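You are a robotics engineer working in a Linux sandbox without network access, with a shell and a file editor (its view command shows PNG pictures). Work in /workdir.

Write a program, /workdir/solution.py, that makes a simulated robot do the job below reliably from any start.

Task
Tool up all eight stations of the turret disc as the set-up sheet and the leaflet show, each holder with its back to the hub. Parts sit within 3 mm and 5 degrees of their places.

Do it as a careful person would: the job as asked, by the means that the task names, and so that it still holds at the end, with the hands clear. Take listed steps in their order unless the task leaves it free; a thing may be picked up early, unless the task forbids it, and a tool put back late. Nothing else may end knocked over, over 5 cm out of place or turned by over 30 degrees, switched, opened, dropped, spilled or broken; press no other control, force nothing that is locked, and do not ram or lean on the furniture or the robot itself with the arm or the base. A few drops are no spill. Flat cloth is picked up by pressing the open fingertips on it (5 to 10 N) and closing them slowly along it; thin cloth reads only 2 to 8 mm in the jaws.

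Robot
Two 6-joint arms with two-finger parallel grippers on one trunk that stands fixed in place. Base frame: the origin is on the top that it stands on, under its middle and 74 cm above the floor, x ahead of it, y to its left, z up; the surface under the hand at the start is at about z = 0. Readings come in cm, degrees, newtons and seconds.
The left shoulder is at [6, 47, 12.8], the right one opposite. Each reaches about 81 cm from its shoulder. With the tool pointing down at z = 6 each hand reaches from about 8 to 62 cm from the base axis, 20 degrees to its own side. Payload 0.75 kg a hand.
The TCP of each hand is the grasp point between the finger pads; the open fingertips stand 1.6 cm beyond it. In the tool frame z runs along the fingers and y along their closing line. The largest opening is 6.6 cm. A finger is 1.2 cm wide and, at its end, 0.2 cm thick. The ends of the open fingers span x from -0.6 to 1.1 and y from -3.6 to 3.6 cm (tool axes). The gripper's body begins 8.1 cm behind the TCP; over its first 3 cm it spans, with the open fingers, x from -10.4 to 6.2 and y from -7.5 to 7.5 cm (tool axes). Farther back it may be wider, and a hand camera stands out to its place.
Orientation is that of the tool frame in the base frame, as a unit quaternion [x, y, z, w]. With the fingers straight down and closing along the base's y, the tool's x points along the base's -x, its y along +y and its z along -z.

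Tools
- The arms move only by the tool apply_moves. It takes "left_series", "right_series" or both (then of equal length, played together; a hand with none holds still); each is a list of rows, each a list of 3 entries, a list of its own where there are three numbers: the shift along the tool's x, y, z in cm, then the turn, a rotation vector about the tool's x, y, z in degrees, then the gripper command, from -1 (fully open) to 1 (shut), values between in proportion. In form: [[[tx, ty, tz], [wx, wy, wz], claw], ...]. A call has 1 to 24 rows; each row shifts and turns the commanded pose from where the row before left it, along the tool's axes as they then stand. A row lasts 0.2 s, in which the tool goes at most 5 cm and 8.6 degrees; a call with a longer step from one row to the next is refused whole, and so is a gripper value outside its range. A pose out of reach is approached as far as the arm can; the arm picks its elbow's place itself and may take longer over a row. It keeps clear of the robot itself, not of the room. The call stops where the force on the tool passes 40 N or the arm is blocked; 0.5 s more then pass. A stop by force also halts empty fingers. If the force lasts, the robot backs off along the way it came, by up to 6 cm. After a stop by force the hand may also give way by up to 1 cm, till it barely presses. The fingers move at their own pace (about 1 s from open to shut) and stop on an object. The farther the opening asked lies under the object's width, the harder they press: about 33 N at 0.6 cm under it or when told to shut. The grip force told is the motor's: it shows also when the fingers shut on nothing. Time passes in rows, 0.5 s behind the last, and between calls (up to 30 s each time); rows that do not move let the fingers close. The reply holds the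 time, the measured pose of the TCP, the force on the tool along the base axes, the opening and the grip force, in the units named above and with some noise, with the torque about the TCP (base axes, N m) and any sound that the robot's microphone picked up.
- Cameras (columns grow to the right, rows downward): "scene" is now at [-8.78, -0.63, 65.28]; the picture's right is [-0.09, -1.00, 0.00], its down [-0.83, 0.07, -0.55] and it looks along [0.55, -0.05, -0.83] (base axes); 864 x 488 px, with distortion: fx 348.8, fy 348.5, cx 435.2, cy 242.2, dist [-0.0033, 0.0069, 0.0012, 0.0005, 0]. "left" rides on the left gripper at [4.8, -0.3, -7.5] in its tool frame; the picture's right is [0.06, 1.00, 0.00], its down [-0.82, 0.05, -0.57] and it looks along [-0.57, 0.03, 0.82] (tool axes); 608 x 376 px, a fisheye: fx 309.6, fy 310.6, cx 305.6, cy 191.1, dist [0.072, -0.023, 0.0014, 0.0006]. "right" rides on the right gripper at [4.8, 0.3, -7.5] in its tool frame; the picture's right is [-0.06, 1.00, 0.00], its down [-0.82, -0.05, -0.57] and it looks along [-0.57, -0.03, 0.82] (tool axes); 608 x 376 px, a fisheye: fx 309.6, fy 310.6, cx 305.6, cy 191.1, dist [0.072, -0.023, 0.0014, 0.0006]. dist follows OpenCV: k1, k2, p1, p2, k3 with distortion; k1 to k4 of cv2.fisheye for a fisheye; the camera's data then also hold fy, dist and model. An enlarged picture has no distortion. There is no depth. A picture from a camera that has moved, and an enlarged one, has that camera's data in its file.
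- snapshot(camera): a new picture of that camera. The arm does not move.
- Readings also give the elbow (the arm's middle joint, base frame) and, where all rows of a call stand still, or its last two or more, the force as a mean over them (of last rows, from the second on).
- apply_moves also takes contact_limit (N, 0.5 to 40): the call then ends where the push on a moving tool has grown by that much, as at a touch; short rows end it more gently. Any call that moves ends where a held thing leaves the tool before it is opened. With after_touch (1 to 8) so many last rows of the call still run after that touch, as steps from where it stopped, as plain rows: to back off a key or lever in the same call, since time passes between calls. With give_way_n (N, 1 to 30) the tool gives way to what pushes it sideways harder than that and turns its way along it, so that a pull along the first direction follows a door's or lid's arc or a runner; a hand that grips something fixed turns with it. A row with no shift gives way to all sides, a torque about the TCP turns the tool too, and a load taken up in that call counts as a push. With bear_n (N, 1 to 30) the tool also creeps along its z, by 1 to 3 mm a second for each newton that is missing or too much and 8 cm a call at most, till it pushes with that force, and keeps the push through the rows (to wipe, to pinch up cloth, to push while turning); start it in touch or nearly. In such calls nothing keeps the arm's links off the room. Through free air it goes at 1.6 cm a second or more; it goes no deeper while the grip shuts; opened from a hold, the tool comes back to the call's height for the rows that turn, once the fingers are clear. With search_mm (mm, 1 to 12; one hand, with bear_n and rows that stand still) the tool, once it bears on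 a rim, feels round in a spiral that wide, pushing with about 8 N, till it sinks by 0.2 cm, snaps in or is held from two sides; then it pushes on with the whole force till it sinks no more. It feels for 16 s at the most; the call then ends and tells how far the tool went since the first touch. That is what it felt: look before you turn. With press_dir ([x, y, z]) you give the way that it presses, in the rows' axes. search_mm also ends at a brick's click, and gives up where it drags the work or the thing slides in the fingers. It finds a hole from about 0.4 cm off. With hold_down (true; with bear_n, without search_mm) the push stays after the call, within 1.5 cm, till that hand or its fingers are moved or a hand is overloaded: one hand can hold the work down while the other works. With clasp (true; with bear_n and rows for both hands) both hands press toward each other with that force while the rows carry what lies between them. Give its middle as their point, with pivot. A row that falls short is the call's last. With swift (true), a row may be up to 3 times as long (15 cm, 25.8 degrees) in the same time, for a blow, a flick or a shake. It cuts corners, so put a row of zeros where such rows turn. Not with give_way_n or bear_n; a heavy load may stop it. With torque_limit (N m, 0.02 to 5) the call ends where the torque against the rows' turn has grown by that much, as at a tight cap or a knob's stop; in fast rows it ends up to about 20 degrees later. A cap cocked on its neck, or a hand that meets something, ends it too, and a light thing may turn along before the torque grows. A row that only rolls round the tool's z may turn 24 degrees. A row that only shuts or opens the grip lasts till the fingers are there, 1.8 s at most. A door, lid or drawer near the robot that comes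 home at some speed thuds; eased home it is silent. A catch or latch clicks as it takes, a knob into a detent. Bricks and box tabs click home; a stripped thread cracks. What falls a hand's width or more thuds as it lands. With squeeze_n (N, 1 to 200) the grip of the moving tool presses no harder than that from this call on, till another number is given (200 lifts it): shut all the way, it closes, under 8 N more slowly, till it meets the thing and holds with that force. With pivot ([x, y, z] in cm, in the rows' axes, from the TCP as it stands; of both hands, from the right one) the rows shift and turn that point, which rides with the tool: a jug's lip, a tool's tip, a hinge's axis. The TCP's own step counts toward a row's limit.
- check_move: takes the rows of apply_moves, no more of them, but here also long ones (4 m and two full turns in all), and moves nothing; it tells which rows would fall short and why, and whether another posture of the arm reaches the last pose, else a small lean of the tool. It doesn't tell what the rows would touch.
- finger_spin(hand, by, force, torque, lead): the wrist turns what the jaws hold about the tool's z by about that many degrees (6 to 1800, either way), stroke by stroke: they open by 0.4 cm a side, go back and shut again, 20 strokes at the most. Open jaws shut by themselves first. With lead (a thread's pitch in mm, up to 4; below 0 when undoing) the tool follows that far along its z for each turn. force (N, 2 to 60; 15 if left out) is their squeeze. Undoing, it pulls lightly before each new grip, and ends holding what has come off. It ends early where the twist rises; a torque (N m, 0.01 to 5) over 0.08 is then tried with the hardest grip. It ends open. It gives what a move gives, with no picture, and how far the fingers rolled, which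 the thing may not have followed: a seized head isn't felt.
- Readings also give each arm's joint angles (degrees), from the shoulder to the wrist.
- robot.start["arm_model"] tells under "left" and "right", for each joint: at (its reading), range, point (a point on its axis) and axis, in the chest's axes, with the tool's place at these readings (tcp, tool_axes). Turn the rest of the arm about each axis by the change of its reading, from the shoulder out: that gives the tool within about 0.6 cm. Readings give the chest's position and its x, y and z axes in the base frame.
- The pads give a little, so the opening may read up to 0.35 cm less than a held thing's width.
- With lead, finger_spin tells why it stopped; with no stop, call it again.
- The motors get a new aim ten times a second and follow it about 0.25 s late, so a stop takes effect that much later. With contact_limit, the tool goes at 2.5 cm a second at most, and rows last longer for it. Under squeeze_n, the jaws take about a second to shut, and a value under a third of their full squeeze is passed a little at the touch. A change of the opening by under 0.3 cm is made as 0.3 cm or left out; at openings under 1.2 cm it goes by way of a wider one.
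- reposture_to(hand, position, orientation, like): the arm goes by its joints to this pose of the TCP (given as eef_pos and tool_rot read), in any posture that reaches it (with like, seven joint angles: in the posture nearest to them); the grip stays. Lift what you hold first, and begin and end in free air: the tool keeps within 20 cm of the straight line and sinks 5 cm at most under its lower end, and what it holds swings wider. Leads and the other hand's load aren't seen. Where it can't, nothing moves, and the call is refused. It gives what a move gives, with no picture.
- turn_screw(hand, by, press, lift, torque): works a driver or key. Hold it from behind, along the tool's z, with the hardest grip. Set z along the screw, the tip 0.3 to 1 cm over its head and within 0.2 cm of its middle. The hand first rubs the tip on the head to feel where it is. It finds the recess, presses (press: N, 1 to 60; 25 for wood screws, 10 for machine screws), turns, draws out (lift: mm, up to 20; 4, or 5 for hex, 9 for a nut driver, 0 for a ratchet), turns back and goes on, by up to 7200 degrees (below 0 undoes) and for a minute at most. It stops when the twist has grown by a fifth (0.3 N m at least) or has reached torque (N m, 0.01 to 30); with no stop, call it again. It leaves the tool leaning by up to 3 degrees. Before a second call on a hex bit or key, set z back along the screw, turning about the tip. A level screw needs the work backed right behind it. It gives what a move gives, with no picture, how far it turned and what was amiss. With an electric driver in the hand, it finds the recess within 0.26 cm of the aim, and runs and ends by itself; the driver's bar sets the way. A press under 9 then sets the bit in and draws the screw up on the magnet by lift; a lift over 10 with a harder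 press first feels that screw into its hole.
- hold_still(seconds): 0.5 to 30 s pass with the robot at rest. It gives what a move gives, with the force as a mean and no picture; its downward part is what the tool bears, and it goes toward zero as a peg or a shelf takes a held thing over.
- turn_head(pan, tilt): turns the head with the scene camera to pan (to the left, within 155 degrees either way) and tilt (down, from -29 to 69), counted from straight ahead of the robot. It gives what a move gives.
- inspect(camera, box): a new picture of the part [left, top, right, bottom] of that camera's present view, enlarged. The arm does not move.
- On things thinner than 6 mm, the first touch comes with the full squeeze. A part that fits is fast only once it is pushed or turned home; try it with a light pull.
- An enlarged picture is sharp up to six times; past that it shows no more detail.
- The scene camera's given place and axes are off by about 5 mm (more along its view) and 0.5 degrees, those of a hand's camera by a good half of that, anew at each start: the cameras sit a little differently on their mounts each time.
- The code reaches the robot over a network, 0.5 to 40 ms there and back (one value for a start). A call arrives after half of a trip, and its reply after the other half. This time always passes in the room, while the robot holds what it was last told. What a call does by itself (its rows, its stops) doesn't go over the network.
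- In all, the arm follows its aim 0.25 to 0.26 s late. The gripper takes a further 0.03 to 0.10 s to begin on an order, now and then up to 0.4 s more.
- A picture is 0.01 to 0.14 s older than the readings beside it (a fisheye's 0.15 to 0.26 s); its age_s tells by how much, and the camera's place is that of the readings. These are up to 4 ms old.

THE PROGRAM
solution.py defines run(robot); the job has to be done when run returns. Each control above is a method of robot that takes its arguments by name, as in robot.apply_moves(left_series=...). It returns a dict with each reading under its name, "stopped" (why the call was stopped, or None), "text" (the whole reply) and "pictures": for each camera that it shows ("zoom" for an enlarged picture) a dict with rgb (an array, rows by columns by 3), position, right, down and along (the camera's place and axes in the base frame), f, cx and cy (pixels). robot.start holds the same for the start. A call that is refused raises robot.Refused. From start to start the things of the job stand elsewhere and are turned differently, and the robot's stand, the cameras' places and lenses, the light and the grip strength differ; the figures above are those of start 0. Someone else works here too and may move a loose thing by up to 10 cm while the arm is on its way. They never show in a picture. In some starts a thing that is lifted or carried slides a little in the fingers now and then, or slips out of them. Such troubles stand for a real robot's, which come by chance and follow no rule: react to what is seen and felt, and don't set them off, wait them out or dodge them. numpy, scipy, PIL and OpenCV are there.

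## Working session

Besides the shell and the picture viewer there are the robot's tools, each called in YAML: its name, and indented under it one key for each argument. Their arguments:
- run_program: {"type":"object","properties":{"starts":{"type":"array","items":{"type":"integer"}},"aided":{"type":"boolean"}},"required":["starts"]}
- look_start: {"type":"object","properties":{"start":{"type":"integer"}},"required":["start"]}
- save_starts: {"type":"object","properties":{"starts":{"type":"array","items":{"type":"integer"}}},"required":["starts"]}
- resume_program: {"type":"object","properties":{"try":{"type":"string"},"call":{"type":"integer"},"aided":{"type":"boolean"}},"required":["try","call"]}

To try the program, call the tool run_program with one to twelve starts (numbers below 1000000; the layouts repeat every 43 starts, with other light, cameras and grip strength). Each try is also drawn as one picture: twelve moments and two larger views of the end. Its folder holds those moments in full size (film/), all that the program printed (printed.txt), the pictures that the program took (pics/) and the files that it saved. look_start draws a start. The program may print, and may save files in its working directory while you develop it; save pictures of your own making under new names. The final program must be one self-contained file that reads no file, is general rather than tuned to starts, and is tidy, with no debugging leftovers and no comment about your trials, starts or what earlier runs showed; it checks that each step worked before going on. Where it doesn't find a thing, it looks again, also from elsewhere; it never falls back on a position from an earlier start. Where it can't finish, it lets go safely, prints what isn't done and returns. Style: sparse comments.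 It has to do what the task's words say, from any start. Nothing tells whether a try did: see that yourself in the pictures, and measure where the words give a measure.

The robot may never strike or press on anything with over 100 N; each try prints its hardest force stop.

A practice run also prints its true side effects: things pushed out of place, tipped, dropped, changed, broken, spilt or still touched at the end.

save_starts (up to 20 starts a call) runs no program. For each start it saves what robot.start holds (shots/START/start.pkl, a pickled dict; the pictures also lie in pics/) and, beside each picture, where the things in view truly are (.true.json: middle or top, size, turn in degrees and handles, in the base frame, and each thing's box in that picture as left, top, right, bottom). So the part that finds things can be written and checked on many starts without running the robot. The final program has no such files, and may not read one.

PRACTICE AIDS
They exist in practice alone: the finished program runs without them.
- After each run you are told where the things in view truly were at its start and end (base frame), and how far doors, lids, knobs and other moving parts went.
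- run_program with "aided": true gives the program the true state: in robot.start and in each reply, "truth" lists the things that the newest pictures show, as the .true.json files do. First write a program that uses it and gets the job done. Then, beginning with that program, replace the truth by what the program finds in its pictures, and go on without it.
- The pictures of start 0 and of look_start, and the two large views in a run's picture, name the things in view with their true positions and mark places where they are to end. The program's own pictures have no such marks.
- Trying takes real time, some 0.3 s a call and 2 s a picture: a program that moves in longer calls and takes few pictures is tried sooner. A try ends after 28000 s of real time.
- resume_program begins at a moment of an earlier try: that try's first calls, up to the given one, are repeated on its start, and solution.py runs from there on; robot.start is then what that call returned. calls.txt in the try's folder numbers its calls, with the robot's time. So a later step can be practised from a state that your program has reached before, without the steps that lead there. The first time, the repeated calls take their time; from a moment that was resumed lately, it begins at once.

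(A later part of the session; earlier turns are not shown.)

```bash
cd /workdir; cat src/a_geometry.py src/b_models.py
```

```text
"""Tools up the turret disc. Lengths are in cm and angles in radians, unless a name says degrees."""
import collections
import functools
import itertools

import cv2
import numpy as np
from scipy.optimize import least_squares
from scipy.spatial import ConvexHull
from scipy.spatial.transform import Rotation

rad, deg, norm = np.radians, np.degrees, np.linalg.norm
X, Y, Z = np.eye(3)


class Trouble(Exception):
    """A step did not go as planned."""


# ---------------------------------------------------------------- poses

def pose(R=np.eye(3), p=(0, 0, 0)):
    R, p = np.asarray(R), np.asarray(p, float)
    T = np.zeros(np.broadcast_shapes(R.shape[:-2], p.shape[:-1]) + (4, 4))
    T[..., :3, :3], T[..., :3, 3], T[..., 3, 3] = R, p, 1
    return T


def shift(p):
    return pose(p=p)


def inv(T):
    R = T[..., :3, :3].swapaxes(-1, -2)
    return pose(R, -(R @ T[..., :3, 3:])[..., 0])


def move(T, P):
    P = np.asarray(P, float)
    if P.ndim == 1:
        return T[..., :3, :3] @ P + T[..., :3, 3]
    return P @ T[..., :3, :3].swapaxes(-1, -2) + T[..., None, :3, 3]


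def turn(axis, angle):
    angle = np.asarray(angle, float)
    i, j = (axis + 1) % 3, (axis + 2) % 3
    R = np.zeros(angle.shape + (3, 3))
    R[..., axis, axis] = 1
    R[..., i, i] = R[..., j, j] = np.cos(angle)
    R[..., j, i] = np.sin(angle)
    R[..., i, j] = -R[..., j, i]
    return R


rx, ry, rz = (functools.partial(turn, axis) for axis in range(3))


def twist(d):
    d = np.asarray(d, float)
    return pose(Rotation.from_rotvec(d[..., 3:]).as_matrix(), d[..., :3])


def untwist(T):
    return np.concatenate([T[..., :3, 3], Rotation.from_matrix(T[..., :3, :3]).as_rotvec()], -1)


def flat(x, y, yaw):
    return pose(rz(yaw), [x, y, 0])


def yaw_of(T):
    return np.arctan2(T[1, 0], T[0, 0])


def unit(v):
    return v / (norm(v, axis=-1, keepdims=True) + 1e-12)


# ---------------------------------------------------------------- shapes

FAR = 3.0  # clearances are not told apart beyond this


def polygon(radius, sides, z):
    a = (np.arange(sides) + 0.5) * 2 * np.pi / sides
    return np.c_[radius * np.cos(a), radius * np.sin(a), np.full(sides, z)]


def rectangle(x0, x1, y0, y1, z):
    return np.array([[x0, y0, z], [x1, y0, z], [x1, y1, z], [x0, y1, z]], float)


def along(a, b, step):
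    n = max(2, round(norm(b - a) / step))
    return a + np.outer((np.arange(n) + 0.5) / n, b - a)


class Shape:
    """Convex solids, for clearance and occlusion, and the edges that a camera sees of them."""

    def __init__(self, step=0.25, skin_step=0.7):
        self.step, self.skin_step = step, skin_step
        self.hulls, self.corners, self.drums, self.marks = [], [], [], []
        self.skin = np.zeros((0, 3))

    def line(self, a, b):
        P = along(a, b, self.step)
        self.marks.append(np.c_[P, np.tile(unit(b - a), (len(P), 1)), P])

    def loop(self, P):
        for a, b in zip(P, np.roll(P, 1, 0)):
            self.line(a, b)

    def ring(self, centre, radius, axis=2, sunk=0.0):
        n = max(8, round(2 * np.pi * radius / self.step))
        a = 2 * np.pi * (np.arange(n)[:, None] + 0.5) / n
        u, v, w = np.roll(np.eye(3), -axis - 1, 0)
        P = centre + radius * (np.cos(a) * u + np.sin(a) * v)
        self.marks.append(np.c_[P - sunk * w, np.cos(a) * v - np.sin(a) * u, P])

    def loft(self, *sections, edges=True):
        self.corners.append(np.vstack(sections))
        planes = ConvexHull(self.corners[-1]).equations
        self.hulls.append(planes[np.unique(planes.round(4), axis=0, return_index=True)[1]])
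        ends = [(a, b) for P in (sections[0], sections[-1]) for a, b in zip(P, np.roll(P, 1, 0))]
        sides = [(a, b) for P, Q in zip(sections, sections[1:]) for a, b in zip(P, Q)]
        long = [along(a, b, self.skin_step) for a, b in ends + sides if norm(b - a) > 1.2 * self.skin_step]
        self.skin = np.vstack([self.skin, *sections, *long])
        for a, b in (ends + sides) * edges:
            self.line(a, b)

    def box(self, x0, x1, y0, y1, z0, z1, edges=True):
        self.loft(rectangle(x0, x1, y0, y1, z0), rectangle(x0, x1, y0, y1, z1), edges=edges)

    def drum(self, radius, z0, z1):
        self.loft(polygon(radius, 12, z0), polygon(radius, 12, z1), edges=False)
        self.drums.append((radius, z0, z1))
        self.ring(z0 * Z, radius)
        self.ring(z1 * Z, radius)

    def done(self):
        most = max(map(len, self.hulls))
        planes = np.stack([h[np.arange(most) % len(h)] for h in self.hulls], 1).astype(np.float32)
        self.normals, self.offsets = planes[..., :3], planes[..., 3:]
        low, high = self.skin.min(0), self.skin.max(0)
        self.mid, self.half = (low + high) / 2, (high - low) / 2
        self.radius = norm(self.skin - self.mid, axis=1).max()
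        self.marks = np.vstack(self.marks) if self.marks else np.zeros((0, 9))
        return self

    def edges(self, eye):
        """Rows of: a point, its edge's direction, and the point to test for being hidden."""
        rows = [self.marks]
        for radius, z0, z1 in self.drums:
            spread = np.arccos(min(1, radius / max(np.hypot(*eye[:2]), 1e-6)))
            for a in np.arctan2(eye[1], eye[0]) + np.array([-spread, spread]):
                foot = radius * np.array([np.cos(a), np.sin(a), 0])
                P = along(foot + z0 * Z, foot + z1 * Z, self.step)
                rows.append(np.c_[P, np.tile(Z, (len(P), 1)), P])
        return np.vstack(rows)

    def _over_planes(self, V):
        return (self.normals.reshape(-1, 3) @ V.T.astype(np.float32)).reshape(*self.normals.shape[:2], len(V))

    def distance(self, P, far=FAR):
        near = (np.abs(P - self.mid) < self.half + far).all(-1)
        d = np.full(near.shape, far)
        if near.any():
            d[near] = np.minimum((self._over_planes(P[near]) + self.offsets).max(0).min(0), far)
        return d

    def hides(self, eye, P, grow=-0.02):
        start = self._over_planes(eye[None]) + self.offsets - grow
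        rate = self._over_planes(P - eye)
        t = -start / np.where(np.abs(rate) < 1e-9, 1e-9, rate)
        enter = np.where(rate <= -1e-9, t, 0).max(0).clip(0)
        leave = np.where(rate > -1e-9, t, 1).min(0).clip(None, 1)
        return (enter < leave).any(0)


def clearance(a, poses, b, T):
    """How far shape a, at each of the poses, stays from shape b at T."""
    A = inv(T) @ poses
    gap = np.full(len(A), FAR)
    near = norm(np.maximum(np.abs(move(A, a.mid) - b.mid) - b.half, 0), axis=1) < a.radius + FAR
    if near.any():
        A = A[near]
        gap[near] = np.minimum(b.distance(move(A, a.skin)).min(1), a.distance(move(inv(A), b.skin)).min(1))
    return gap


class Thing:
    def __init__(self, shape, T):
        self.shape, self.T = shape, T


def block(*bounds):
    s = Shape(skin_step=3)
    s.box(*bounds, edges=False)
    return s.done()


# ---------------------------------------------------------------- the work place

DISC_TOP, HUB_TOP, RACK_TOP, STATION_RADIUS = 7.0, 7.86, 3.59, 9.41
TRIANGLE = np.array([[-1.58, 0, HUB_TOP + 0.02], [0.78, 1.18, HUB_TOP + 0.02], [0.78, -1.18, HUB_TOP + 0.02]])
HOLDER_HOLES = [(x, y, 0.95) for x in (-7, 0, 7) for y in (-4, 5.5)]
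TOOL_HOLES = [(-3.5, 9, 0.97), (-3.5, 3, 0.97), (3.5, 9, 1.17), (3.5, 3, 1.17)]
DRILL_HOLES = [(-3.5, -3, 0.75), (3.5, -3, 0.75), (3.5, -9, 1.15)]


def station(number):
    """A part's frame at that station, in the disc's frame, whose -x points to station 1."""
    R = rz(np.pi + (number - 1) * np.pi / 4)
    return pose(R, R[:, 0] * STATION_RADIUS + DISC_TOP * Z)


def disc_shape():
    s = Shape(0.6, 1.0)
    for apothem, z0, z1 in ((12.78, 2.95, DISC_TOP), (7.465, DISC_TOP, HUB_TOP)):
        s.loft(*(polygon(apothem / np.cos(np.pi / 8), 8, z) for z in (z0, z1)))
    s.box(-9.93, 9.93, -9.93, 9.93, 0, 1.0)
    s.box(-3, 3, -12.7, 12.7, 0, 2.95, edges=False)
    s.step = 0.4
    for k in range(8):
        s.ring(station(k)[:3, 3], 0.96)
        s.ring(station(k)[:3, 0] * 2.6 + 7.93 * Z, 0.45)
    return s.done()


def rack_shape(half_x, half_y, holes):
    s = Shape(0.6, 1.0)
    s.box(-half_x, half_x, -half_y, half_y, 0, RACK_TOP)
    s.step = 0.3
    for x, y, radius in holes:
        s.ring(np.array([x, y, RACK_TOP]), radius)
    return s.done()


def stand_shape():
    s = Shape(1.0, 2.0)
    foot, ridge = rectangle(-9.65, 9.65, -21, 21, 0), rectangle(-0.1, 0.1, -21, 21, 26.5)
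    s.loft(foot, ridge, edges=False)
    s.loop(np.array([foot[0], foot[3], ridge[3], ridge[0]]))
    return s.done()


def post_shape(*tiers):
    s = Shape(skin_step=2.5)
    for radius, z0, z1 in tiers:
        s.loft(polygon(radius, 8, z0), polygon(radius, 8, z1), edges=False)
    return s.done()


def add_fingers(s, gap):
    sections = [(1.6, -0.58, 0.58, 0.22), (-1, -1.4, 1.4, 1.3), (-3.2, -2.1, 2.2, 2.2), (-5.3, -2.7, 3, 2.6),
                (-8.1, -2.3, 2.3, 2.9)]
    for side in (1, -1):
        s.loft(*(rectangle(x0, x1, side * gap / 2, side * (gap / 2 + t), z) for z, x0, x1, t in sections), edges=False)
    return s


@functools.lru_cache(None)
def fingers_shape(gap):
    return add_fingers(Shape(skin_step=3), gap).done()


@functools.lru_cache(None)
def _gripper_shape(gap):
    s = add_fingers(Shape(skin_step=0.9), gap)
    s.skin_step = 1.6
    for bounds in ((-3.6, 3.6, -7.9, 7.9, -11.6, -7.8), (2.5, 6.6, -1.6, 1.6, -9.9, -6.9),
                   (-10.9, -2, -2.9, 2.9, -15.4, -9.1), (-3.7, 3.7, -3.7, 3.7, -22, -11.3)):
        s.box(*bounds, edges=False)
    return s.done()


def gripper_shape(gap):
    return _gripper_shape(round(gap * 5) / 5)


DISC = disc_shape()
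HOLDER_RACK = rack_shape(10.5, 9.5, HOLDER_HOLES)
TOOL_RACK = rack_shape(6.5, 12, TOOL_HOLES)
STAND = stand_shape()
HEAD_POST = post_shape((6, 0, 3), (3.5, 3, 60))
ARM_BASE = post_shape((11.3, 0, 2), (7.2, 2, 16))
WALL = block(-40, 90, -10, 10, 0, 80)
LINK = block(-1, 31, -3.5, 3.5, -3.5, 3.5)


# ---------------------------------------------------------------- the parts
# A part's frame lies on its axis where it sits on its seat, with z up and x to its front.

def black_holder_shape():
    s = Shape()
    s.box(-1.78, 2.58, -1.78, 1.78, 0.02, 2.98)
    s.box(2.58, 5.22, -0.585, 0.585, 1.13, 2.32)
    s.loft(*(np.array([[4.45, 0, z], [5.05, 0.49, z], [5.83, 0, z], [5.05, -0.49, z]]) for z in (2.32, 2.66)))
    s.drum(0.8, -2.86, 0)
    for x in (-0.435, 1.374):
        s.ring(np.array([x, 0, 3.16]), 0.43)
    return s.done()


BORE_X, BORE_Z, SET_SCREWS = 0.3, 3.6, np.array([[2.73, 0, 1.34], [2.73, 0, 2.63]])


def silver_holder_shape():
    s = Shape()
    s.box(-1.79, 2.59, -1.79, 1.79, 0.01, BORE_Z)
    s.drum(0.8, -2.86, 0)
    s.ring(np.array([BORE_X, 0, BORE_Z]), 1.15)
    s.ring(np.array([BORE_X, 0, BORE_Z]), 1.03, sunk=0.1)
    for centre in SET_SCREWS:
        s.ring(centre, 0.35, axis=0)
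    return s.done()


def stopper_shape():
    s = Shape()
    s.drum(1.5, 0.05, 1.65)
    s.ring(1.8 * Z, 1.3)
    s.drum(0.8, -2.86, 0.05)
    return s.done()


SLEEVE_TOP = 1.2


def sleeve_shape():
    s = Shape(0.2)
    s.drum(1.35, 0.02, SLEEVE_TOP)
    s.drum(0.99, -2.5, 0.02)
    s.ring(SLEEVE_TOP * Z, 0.74)
    s.ring(SLEEVE_TOP * Z, 0.626, sunk=0.13)
    return s.done()


def drill_shape(radius, depth, length, point):
    s = Shape(0.25)
    s.drum(radius, -depth, 3.6 - depth)
    s.drum(0.95 * radius, 3.6 - depth, length - depth - point)
    s.skin = np.vstack([s.skin, (length - depth) * Z])
    return s.done()


TABLE, BLUE, STEEL, RED, BRASS = range(5)
UPRIGHT, OVERTURNED, ON_SIDES = np.eye(3), rx(np.pi), [rx(np.pi / 2), rx(-np.pi / 2)]
Pinch = collections.namedtuple("Pinch", "centre axis width backs cost")
Grasps = collections.namedtuple("Grasps", "grips widths costs")


class Kind:
    """A kind of part.

    rests: the ways in which it can lie on a level top. mouth: where it takes the next part.
    pinches: where the fingers may close on it, with the TCP short of that centre by one of the backs.
    """

    def __init__(self, name, shape, hue, rests, pinches, is_round=True, is_drill=False, mouth=None):
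        self.name, self.shape, self.hue, self.pinches, self.mouth = name, shape, hue, pinches, mouth
        self.is_round, self.is_drill, self.depth = is_round, is_drill, -shape.skin[:, 2].min()
        self.shank = min(shape.drums, key=lambda drum: drum[1])[0]
        self.spins = pose(rz(rad(np.arange(0, 360, 15 if is_round else 360))))
        self.rests = []
        for R in rests:
            yaws = [0] if is_round and abs(R[2, 2]) > 0.99 else range(0, 360, 10)
            foot = [*(R @ shape.mid)[:2], (shape.skin @ R[2]).min()]
            self.rests += [pose(rz(rad(yaw))) @ pose(R, -np.array(foot)) for yaw in yaws]

    def grasps(self):
        """The tool's poses in the part's frame."""
        found = []
        for centre, axis, width, backs, cost in self.pinches:
            first = -Z if abs(axis[2]) < 0.5 else X
            angles = rad(np.arange(0, 181 if self.is_round else 360, 15))
            for back, y in itertools.product(backs, (axis, -axis)):
                z = np.outer(np.cos(angles), first) + np.outer(np.sin(angles), np.cross(axis, first))
                grips = pose(np.stack([np.cross(y, z), 0 * z + y, z], -1), centre - back * z)
                for spare, room in ((0.3, 0.03), (0.9, 0.22), (1.7, 0.22)):
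                    grips = grips[clearance(gripper_shape(width + spare), grips, self.shape, pose()) > room]
                found += [(grip, width, cost + 0.8 * (back - backs[0])) for grip in grips]
        return Grasps(*map(np.array, zip(*found)))


def drill(name, radius, depth, length, point, hue):
    heights = np.arange(5.8, length - point - 0.3, 1.2)
    pinches = [Pinch((h - depth) * Z, X, 2 * radius, (0.3,), 0.15 * (h - 5.8)) for h in heights]
    pinches += [Pinch((h - depth) * Z, X, 2 * radius, (0.3,), 0.5) for h in (1.3, 3.5)]
    return Kind(name, drill_shape(radius, depth, length, point), hue, [UPRIGHT, ry(np.pi / 2)], pinches, is_drill=True)


SHANK = [Pinch(-1.75 * Z, rz(rad(a))[:, 0], 1.6, (0.4, 0.9), 0.8) for a in (0, 20, 45, 70, 90, 110, 135, 160)]
BLACK = Kind("black holder", black_holder_shape(), STEEL,
             [UPRIGHT, OVERTURNED, *ON_SIDES, ry(rad(42)), ry(-np.pi / 2)],
             [Pinch((0.3, 0, 1.55), Y, 3.56, (0.5, 1.3, 2.1), 0), Pinch((2, 0, 1.55), Z, 3.05, (0.5, 1.2), 0.5),
              Pinch((-1.45, 0, 1.55), Z, 3.05, (0.8, 1.4), 1.5), Pinch((0.4, 0, 1.55), Z, 3.05, (2.75,), 2),
              Pinch((3.8, 0, 1.72), Y, 1.17, (0.4, 0.9), 1.2), Pinch((3.7, 0, 1.72), Z, 1.19, (0.7, 1.1), 1.5),
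              Pinch((0.4, 0, 1.2), X, 4.36, (2.5,), 2), Pinch((0.4, 0, 0.2), X, 4.36, (0.8, 1.5), 2), *SHANK],
             is_round=False)
SILVER = Kind("silver holder", silver_holder_shape(), STEEL,
              [UPRIGHT, OVERTURNED, *ON_SIDES, ry(np.pi / 2), ry(-np.pi / 2)],
              [Pinch((0.3, 0, 1.7), Y, 3.58, (0.5, 1.3, 2.1), 0), Pinch((0.45, 0, 2), X, 4.48, (0.6, 1.2, 2), 0.6),
               Pinch((2, 0, 1.8), Z, 3.6, (0.5, 1.2), 0.5), *SHANK],
              is_round=False, mouth=shift([BORE_X, 0, BORE_Z]))
STOPPER = Kind("red stopper", stopper_shape(), RED, [UPRIGHT, OVERTURNED, ry(rad(86))],
               [Pinch(1.05 * Z, X, 3.0, (0.45, 0.75, 1.1), 0), SHANK[0]])
SLEEVE = Kind("brass sleeve", sleeve_shape(), BRASS, [UPRIGHT, OVERTURNED, ry(rad(84))],
              [Pinch(0.75 * Z, X, 2.7, (0.6, 0.95, 1.2), 0), Pinch(-1.5 * Z, X, 1.98, (0.4, 0.9), 0.5)],
              mouth=shift(SLEEVE_TOP * Z))
GOLD_DRILL = drill("gold drill", 0.6, 3.0, 7.8, 0.5, BRASS)
REAMER = drill("reamer", 0.6, 3.0, 11.5, 0.05, STEEL)
BLACK_DRILL = drill("black drill", 1.0, 2.6, 10.5, 0.6, STEEL)

# The set-up sheet's stations, in the order of the leaflet's steps.
STEPS = [(BLACK, (1, 4, 6)), (SILVER, (2, 5, 8)), (STOPPER, (3, 7)), (SLEEVE, (2, 8)),
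         (GOLD_DRILL, (2,)), (REAMER, (8,)), (BLACK_DRILL, (5,))]


class Part(Thing):
    """T is None while its place is unknown; arm is set while it is held, and station once it is seated."""

    def __init__(self, kind, T=None):
        super().__init__(kind.shape, T)
        self.kind, self.arm, self.station = kind, None, None

    @property
    def centre(self):
        return move(self.T, self.shape.mid)
```

```bash
cd /workdir; cat src/c_arm.py
```

```text
# ---------------------------------------------------------------- the arms

UPPER_ARM, FOREARM, HAND = np.array([5.955, 0, 30.0]), 30.0, 19.97
MAX_GAP = 6.6
TOOL_IN_WRIST = ry(np.pi / 2)


def chain(q):
    """The elbow, the wrist, the forearm's axes and the tool's pose, from the shoulder."""
    upper = rz(q[..., 0]) @ ry(q[..., 1])
    elbow = upper @ UPPER_ARM
    fore = upper @ ry(q[..., 2] - np.pi / 2)
    wrist = elbow + FOREARM * fore[..., 0]
    R = fore @ rx(q[..., 3]) @ ry(q[..., 4]) @ rx(q[..., 5]) @ TOOL_IN_WRIST
    return elbow, wrist, fore, pose(R, wrist + HAND * R[..., 2])


def joints_for(T):
    """The inverse of chain, with the elbow up and the wrist bent; NaN where out of reach."""
    w = T[..., :3, 3] - HAND * T[..., :3, 2]
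    waist, r, z = np.arctan2(w[..., 1], w[..., 0]), np.hypot(w[..., 0], w[..., 1]), w[..., 2]
    upper, d = norm(UPPER_ARM), np.hypot(r, z)
    with np.errstate(invalid="ignore"):
        rise = np.arctan2(z, r) + np.arccos((upper ** 2 + d ** 2 - FOREARM ** 2) / (2 * upper * d))
    shoulder = np.arctan2(UPPER_ARM[2], UPPER_ARM[0]) - rise
    pitch = -np.arctan2(z - upper * np.sin(rise), r - upper * np.cos(rise))
    M = (rz(waist) @ ry(pitch)).swapaxes(-1, -2) @ T[..., :3, :3] @ TOOL_IN_WRIST.T
    return np.stack([waist, shoulder, pitch - shoulder + np.pi / 2, np.arctan2(M[..., 1, 0], -M[..., 2, 0]),
                     np.arccos(M[..., 0, 0].clip(-1, 1)), np.arctan2(M[..., 0, 1], M[..., 0, 2])], -1)


def gravity(q):
    """The arm's weight as a torque on each joint, roughly in N m."""
    elbow, wrist, fore, T = chain(q)
    hand = wrist + 9 * T[..., :3, 2]
    bend = (fore @ rx(q[..., 3]))[..., 1]

    def torque(moment, axis):
        return 0.098 * (moment[..., 0] * axis[..., 1] - moment[..., 1] * axis[..., 0])

    none = np.zeros(q.shape[:-1])
    return np.stack([none, torque(0.96 * elbow + 0.4 * wrist + 0.9 * hand, fore[..., 1]),
                     torque(0.4 * wrist + 0.9 * hand - 1.3 * elbow, fore[..., 1]),
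                     torque(0.9 * (hand - wrist), fore[..., 0]), torque(0.9 * (hand - wrist), bend), none], -1)


def camera_pose(picture):
    R = np.column_stack([picture["right"], picture["down"], picture["along"]])
    return pose(Rotation.from_matrix(R).as_matrix(), picture["position"])


def segment_distance(P, a, b):
    d, P = (b - a)[:, None], P - a[:, None]
    t = ((P * d).sum(-1) / (d * d).sum(-1)).clip(0, 1)
    return norm(P - t[..., None] * d, axis=-1).min(1)


class Lag:
    """Learns how far each joint stays behind its command: by sag, and by friction against its last way."""

    def __init__(self):
        self.weights = rad([[0, 0, 0.17, 0], [0, -0.1, 0.25, 0.07], [0, -0.05, 0.25, 0.04],
                            [0, 0, 0.15, 0], [0, 0, 0.17, 0], [0, 0, 0.12, 0]])
        self.cov = np.tile(np.diag(rad([0.3, 0.1, 0.1, 0.04]) ** 2), (6, 1, 1))

    @staticmethod
    def terms(q, way):
        load = gravity(q)
        return np.stack([np.ones_like(load), load, way, way * np.abs(load)], -1)

    def __call__(self, q, way):
        return (self.terms(q, way) * self.weights).sum(-1)

    def learn(self, q, way, lag, travel):
        self.cov[:, 0, 0] += rad(0.03) ** 2 + rad(0.1) ** 2 * min(travel, 1)
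        for j, terms in enumerate(self.terms(q, way)):
            miss = lag[j] - terms @ self.weights[j]
            spread = self.cov[j] @ terms
            total = terms @ spread + rad(0.1) ** 2 + miss ** 2 / 9
            self.weights[j] += spread * miss / total
            self.cov[j] -= np.outer(spread, spread) / total


class Arm:
    # The error model: joint offsets, joint flex under load, the base's shift, the camera's shift and turn.
    ERROR_SPREAD = np.r_[rad([5] * 6), rad([0.01, 0.3, 0.5, 1, 1, 0.01]), [0.7] * 3, [0.35] * 3, rad([0.4] * 3)]

    def __init__(self, robot, name):
        self.robot, self.name, self.side = robot, name, 1 if name == "left" else -1
        self.shoulder = robot.start["chest position"] + np.array(robot.start["arm_model"][name]["point"][1])
        self.limits = rad([[-76.7, 62] if self.side > 0 else [-62, 76.7], [-80, 66], [24, 163],
                           [-165, 165], [14, 118], [-168, 168]])
        self.error, self.lag, self.way = np.zeros(21), Lag(), np.zeros(6)
        self.load, self.grip, self.width, self.claw, self.failed = None, None, None, -1.0, []
        self.read(robot.start)
        self.aim = self.nominal(self.q)
        self.lens = {key: value for key, value in robot.start["pictures"][name].items() if key != "rgb"}
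        self.size = np.array(robot.start["pictures"][name]["rgb"].shape[1::-1])
        self.mount = inv(self.aim) @ camera_pose(self.lens)

    def read(self, reply):
        R = Rotation.from_quat(reply[self.name + "_tool_rot"]).as_matrix()
        self.q = joints_for(pose(R, reply[self.name + "_eef_pos"] - self.shoulder))
        self.gap = reply[self.name + "_finger_gap"]
        self.force = np.array(reply[self.name + "_wrist_force"])

    def nominal(self, q):
        return shift(self.shoulder) @ chain(q)[3]

    def tool(self, q=None, error=None):
        """Where the tool truly is at these joint readings."""
        q, e = self.q if q is None else q, self.error if error is None else error
        return shift(e[12:15]) @ self.nominal(q + e[:6] + e[6:12] * gravity(q))

    def camera(self, q=None, error=None):
        return self.tool(q, error) @ twist((self.error if error is None else error)[15:]) @ self.mount

    def solve(self, T):
        """The joint readings that truly put the tool at T; NaN where it can't get there."""
        q = joints_for(shift(-self.shoulder - self.error[12:15]) @ T) - self.error[:6]
        q = q - self.error[6:12] * gravity(q)
        q = (q + np.pi) % (2 * np.pi) - np.pi
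        return np.where(((q > self.limits[:, 0]) & (q < self.limits[:, 1])).all(-1, keepdims=True), q, np.nan)

    def bodies(self, q=None, gap=None):
        """The gripper and the two links, as things."""
        q = self.q if q is None else q
        elbow, wrist, fore, _ = chain(q)
        upper = np.column_stack([unit(elbow), fore[:, 1], np.cross(unit(elbow), fore[:, 1])])
        return [Thing(gripper_shape(self.gap if gap is None else gap), self.tool(q)),
                Thing(LINK, pose(upper, self.shoulder)), Thing(LINK, pose(fore, self.shoulder + elbow))]

    def clearance(self, q, things, gap, load=None):
        """The room left at each posture: to the things, the table and the arm itself. load: (shape, its grip)."""
        T, hand = self.tool(q), gripper_shape(gap)
        elbow, wrist, _, nominal = chain(q)
        room = np.full(len(q), FAR)
        for shape, poses in [(hand, T)] + ([(load[0], T @ inv(load[1]))] if load else []):
            room = np.minimum(room, (poses[:, 2, :3] @ shape.skin.T).min(1) + poses[:, 2, 3])
            for thing in things:
                room = np.minimum(room, clearance(shape, poses, thing.shape, thing.T))
        t = np.linspace(0, 1, 7)[:, None]
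        links = self.shoulder + np.concatenate([(elbow[:, None] * t)[:, 4:], (elbow + 0)[:, None] * (1 - t)
                                                + wrist[:, None] * t], 1)
        for thing in things:
            if move(thing.T, thing.shape.mid)[2] + thing.shape.radius > 12:
                room = np.minimum(room, thing.shape.distance(move(inv(thing.T), links), FAR + 4).min(1) - 4)
        P = move(nominal, hand.skin[hand.skin[:, 2] > -15.5][::2])
        own = np.min([np.maximum(np.hypot(P[..., 0], P[..., 1]) - 10.7, P[..., 2] + 5.3).min(1),
                      segment_distance(P, 0 * elbow, elbow) - 6,
                      segment_distance(P, elbow, wrist + 0.15 * (elbow - wrist)) - 3], 0)
        return np.where(own > 0, room, np.minimum(room, own))

    def rows(self, aims):
        steps = untwist(inv(np.concatenate([self.aim[None], aims[:-1]])) @ aims)
        return [[d[:3].tolist(), deg(d[3:]).tolist(), self.claw] for d in steps]

    def allowed(self, path):
        """Asks the robot whether it can follow this path."""
        path = self.paced([self.q, *path], 3.5)
        path = path[np.linspace(0, len(path) - 1, min(24, len(path))).astype(int)]
        try:
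            reply = self.robot.check_move(**{self.name + "_series": self.rows(self.nominal(path))})
        except self.robot.Refused:
            return True
        dbg("   check_move:", reply["text"][:150]) if "fall short" in reply["text"] else 0
        return "fall short" not in reply["text"]

    def paced(self, path, speed):
        """One posture a row along the path, at up to that many cm a row, easing in and out."""
        path = np.array(path)
        dense = np.vstack([path[:1]] + [np.linspace(a, b, int(np.abs(b - a).max() / 0.03) + 2)[1:]
                                        for a, b in zip(path, path[1:])])
        T = self.nominal(dense)
        d = untwist(inv(T[:-1]) @ T[1:])
        done = np.r_[0, np.cumsum(np.maximum(norm(d[:, :3], axis=1) / speed, norm(d[:, 3:], axis=1) / rad(7)) + 1e-9)]
        count = int(done[-1] + min(done[-1], 2.3)) + 1
        ease = np.minimum(np.minimum(np.arange(count), np.arange(count)[::-1]) * 0.35 + 0.25, 1)
        at = np.cumsum(ease) / ease.sum() * done[-1]
        return np.stack([np.interp(at, done, joint) for joint in dense.T], 1)

    def send(self, aims):
        for first in range(0, len(aims), 24):
            batch = aims[first:first + 24]
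            reply = self.robot.apply_moves(**{self.name + "_series": self.rows(batch)})
            self.read(reply)
            self.aim = batch[-1]
            short = [key for key in reply if "out of reach" in key]
            if reply["stopped"] or short:
                dbg("   STOP", self.name, deg(self.q).round(1), reply["text"][:900])
                self.aim, self.way = self.nominal(self.q), np.zeros(6)
                raise Trouble(f"the {self.name} arm stopped: {reply['stopped'] or reply[short[0]]}")

    def follow(self, path, speed=3.5, free=True):
        """Goes through these postures, commanding beyond each by the lag that is to be expected."""
        start, path = self.q, self.paced([self.q, *path], speed)
        ways, turned = [], start
        for q in path:
            moved = np.abs(q - turned) > rad(0.04)
            self.way, turned = np.where(moved, np.sign(q - turned), self.way), np.where(moved, q, turned)
            ways.append(self.way)
        commands = path + self.lag(path, np.array(ways))
        aims = [self.aim]
        for T in self.nominal(commands):
            d = untwist(inv(aims[-1]) @ T)
            parts = int(max(norm(d[:3]) / 4.9, norm(d[3:]) / rad(8.5))) + 1
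            aims += [aims[-1] @ twist(d * k / parts) for k in range(1, parts + 1)]
        dbg.data("path", self.name, start, path, commands)
        self.send(np.array(aims[1:] + aims[-1:]))
        dbg.data("follow", self.name, start, path[-1], commands[-1], self.way, self.q, self.force, free)
        if free:
            self.lag.learn(self.q, self.way, commands[-1] - self.q, np.abs(self.q - start).sum())

    def line(self, T, speed=1.0, free=True):
        A = self.tool()
        d = untwist(inv(A) @ T)
        q = self.solve(A @ twist(np.linspace(0, 1, int(norm(d[:3])) + 2)[1:, None] * d))
        if np.isnan(q[-1, 0]) or np.abs(q[-1] - self.q).max() > 1.5:
            raise Trouble(f"the {self.name} arm can't go on in a straight line")
        self.follow(q[~np.isnan(q[:, 0])], speed, free)

    def settle(self, T, point, within):
        """Corrects the tool's pose until this point of the tool is that near to where it should be."""
        for _ in range(5):
            if norm(move(self.tool(), point) - move(T, point)) < within:
                break
            self.line(T)

    def relax(self):
        self.way = np.zeros(6)
        self.follow([self.q], free=False)

    def jaws(self, gap):
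        self.claw = float(np.clip(1 - 2 * gap / MAX_GAP, -1, 1))
        self.send(self.aim[None])

    def sync(self):
        """Commands the present pose outright, so that the rows count from a known pose."""
        T = self.nominal(self.q)
        try:
            self.read(self.robot.reposture_to(hand=self.name, position=T[:3, 3].tolist(),
                                              orientation=Rotation.from_matrix(T[:3, :3]).as_quat().tolist()))
            self.aim = T
        except self.robot.Refused:
            pass

    def look(self, target, radius):
        """An enlarged picture of the ball of that radius round the target."""
        p = move(inv(self.camera()), target)
        angle, k = np.arctan2(np.hypot(*p[:2]), p[2]), self.lens["dist"]
        bent = angle * (1 + sum(k[i] * angle ** (2 * i + 2) for i in range(4)))
        centre = self.lens["f"] * bent * unit(p[:2]) + [self.lens["cx"], self.lens["cy"]]
        centre = centre.clip(20, self.size - 20)
        half = np.minimum(self.lens["f"] * np.arctan(radius / norm(p)), np.minimum(centre, self.size - centre))
        box = np.r_[centre - half, centre + half].astype(int).tolist()
        picture = self.robot.inspect(camera=self.name, box=box)["pictures"]["zoom"]
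        q = joints_for(shift(-self.shoulder) @ camera_pose(picture) @ inv(self.mount))
        return View(picture, self, q, norm(p))
```

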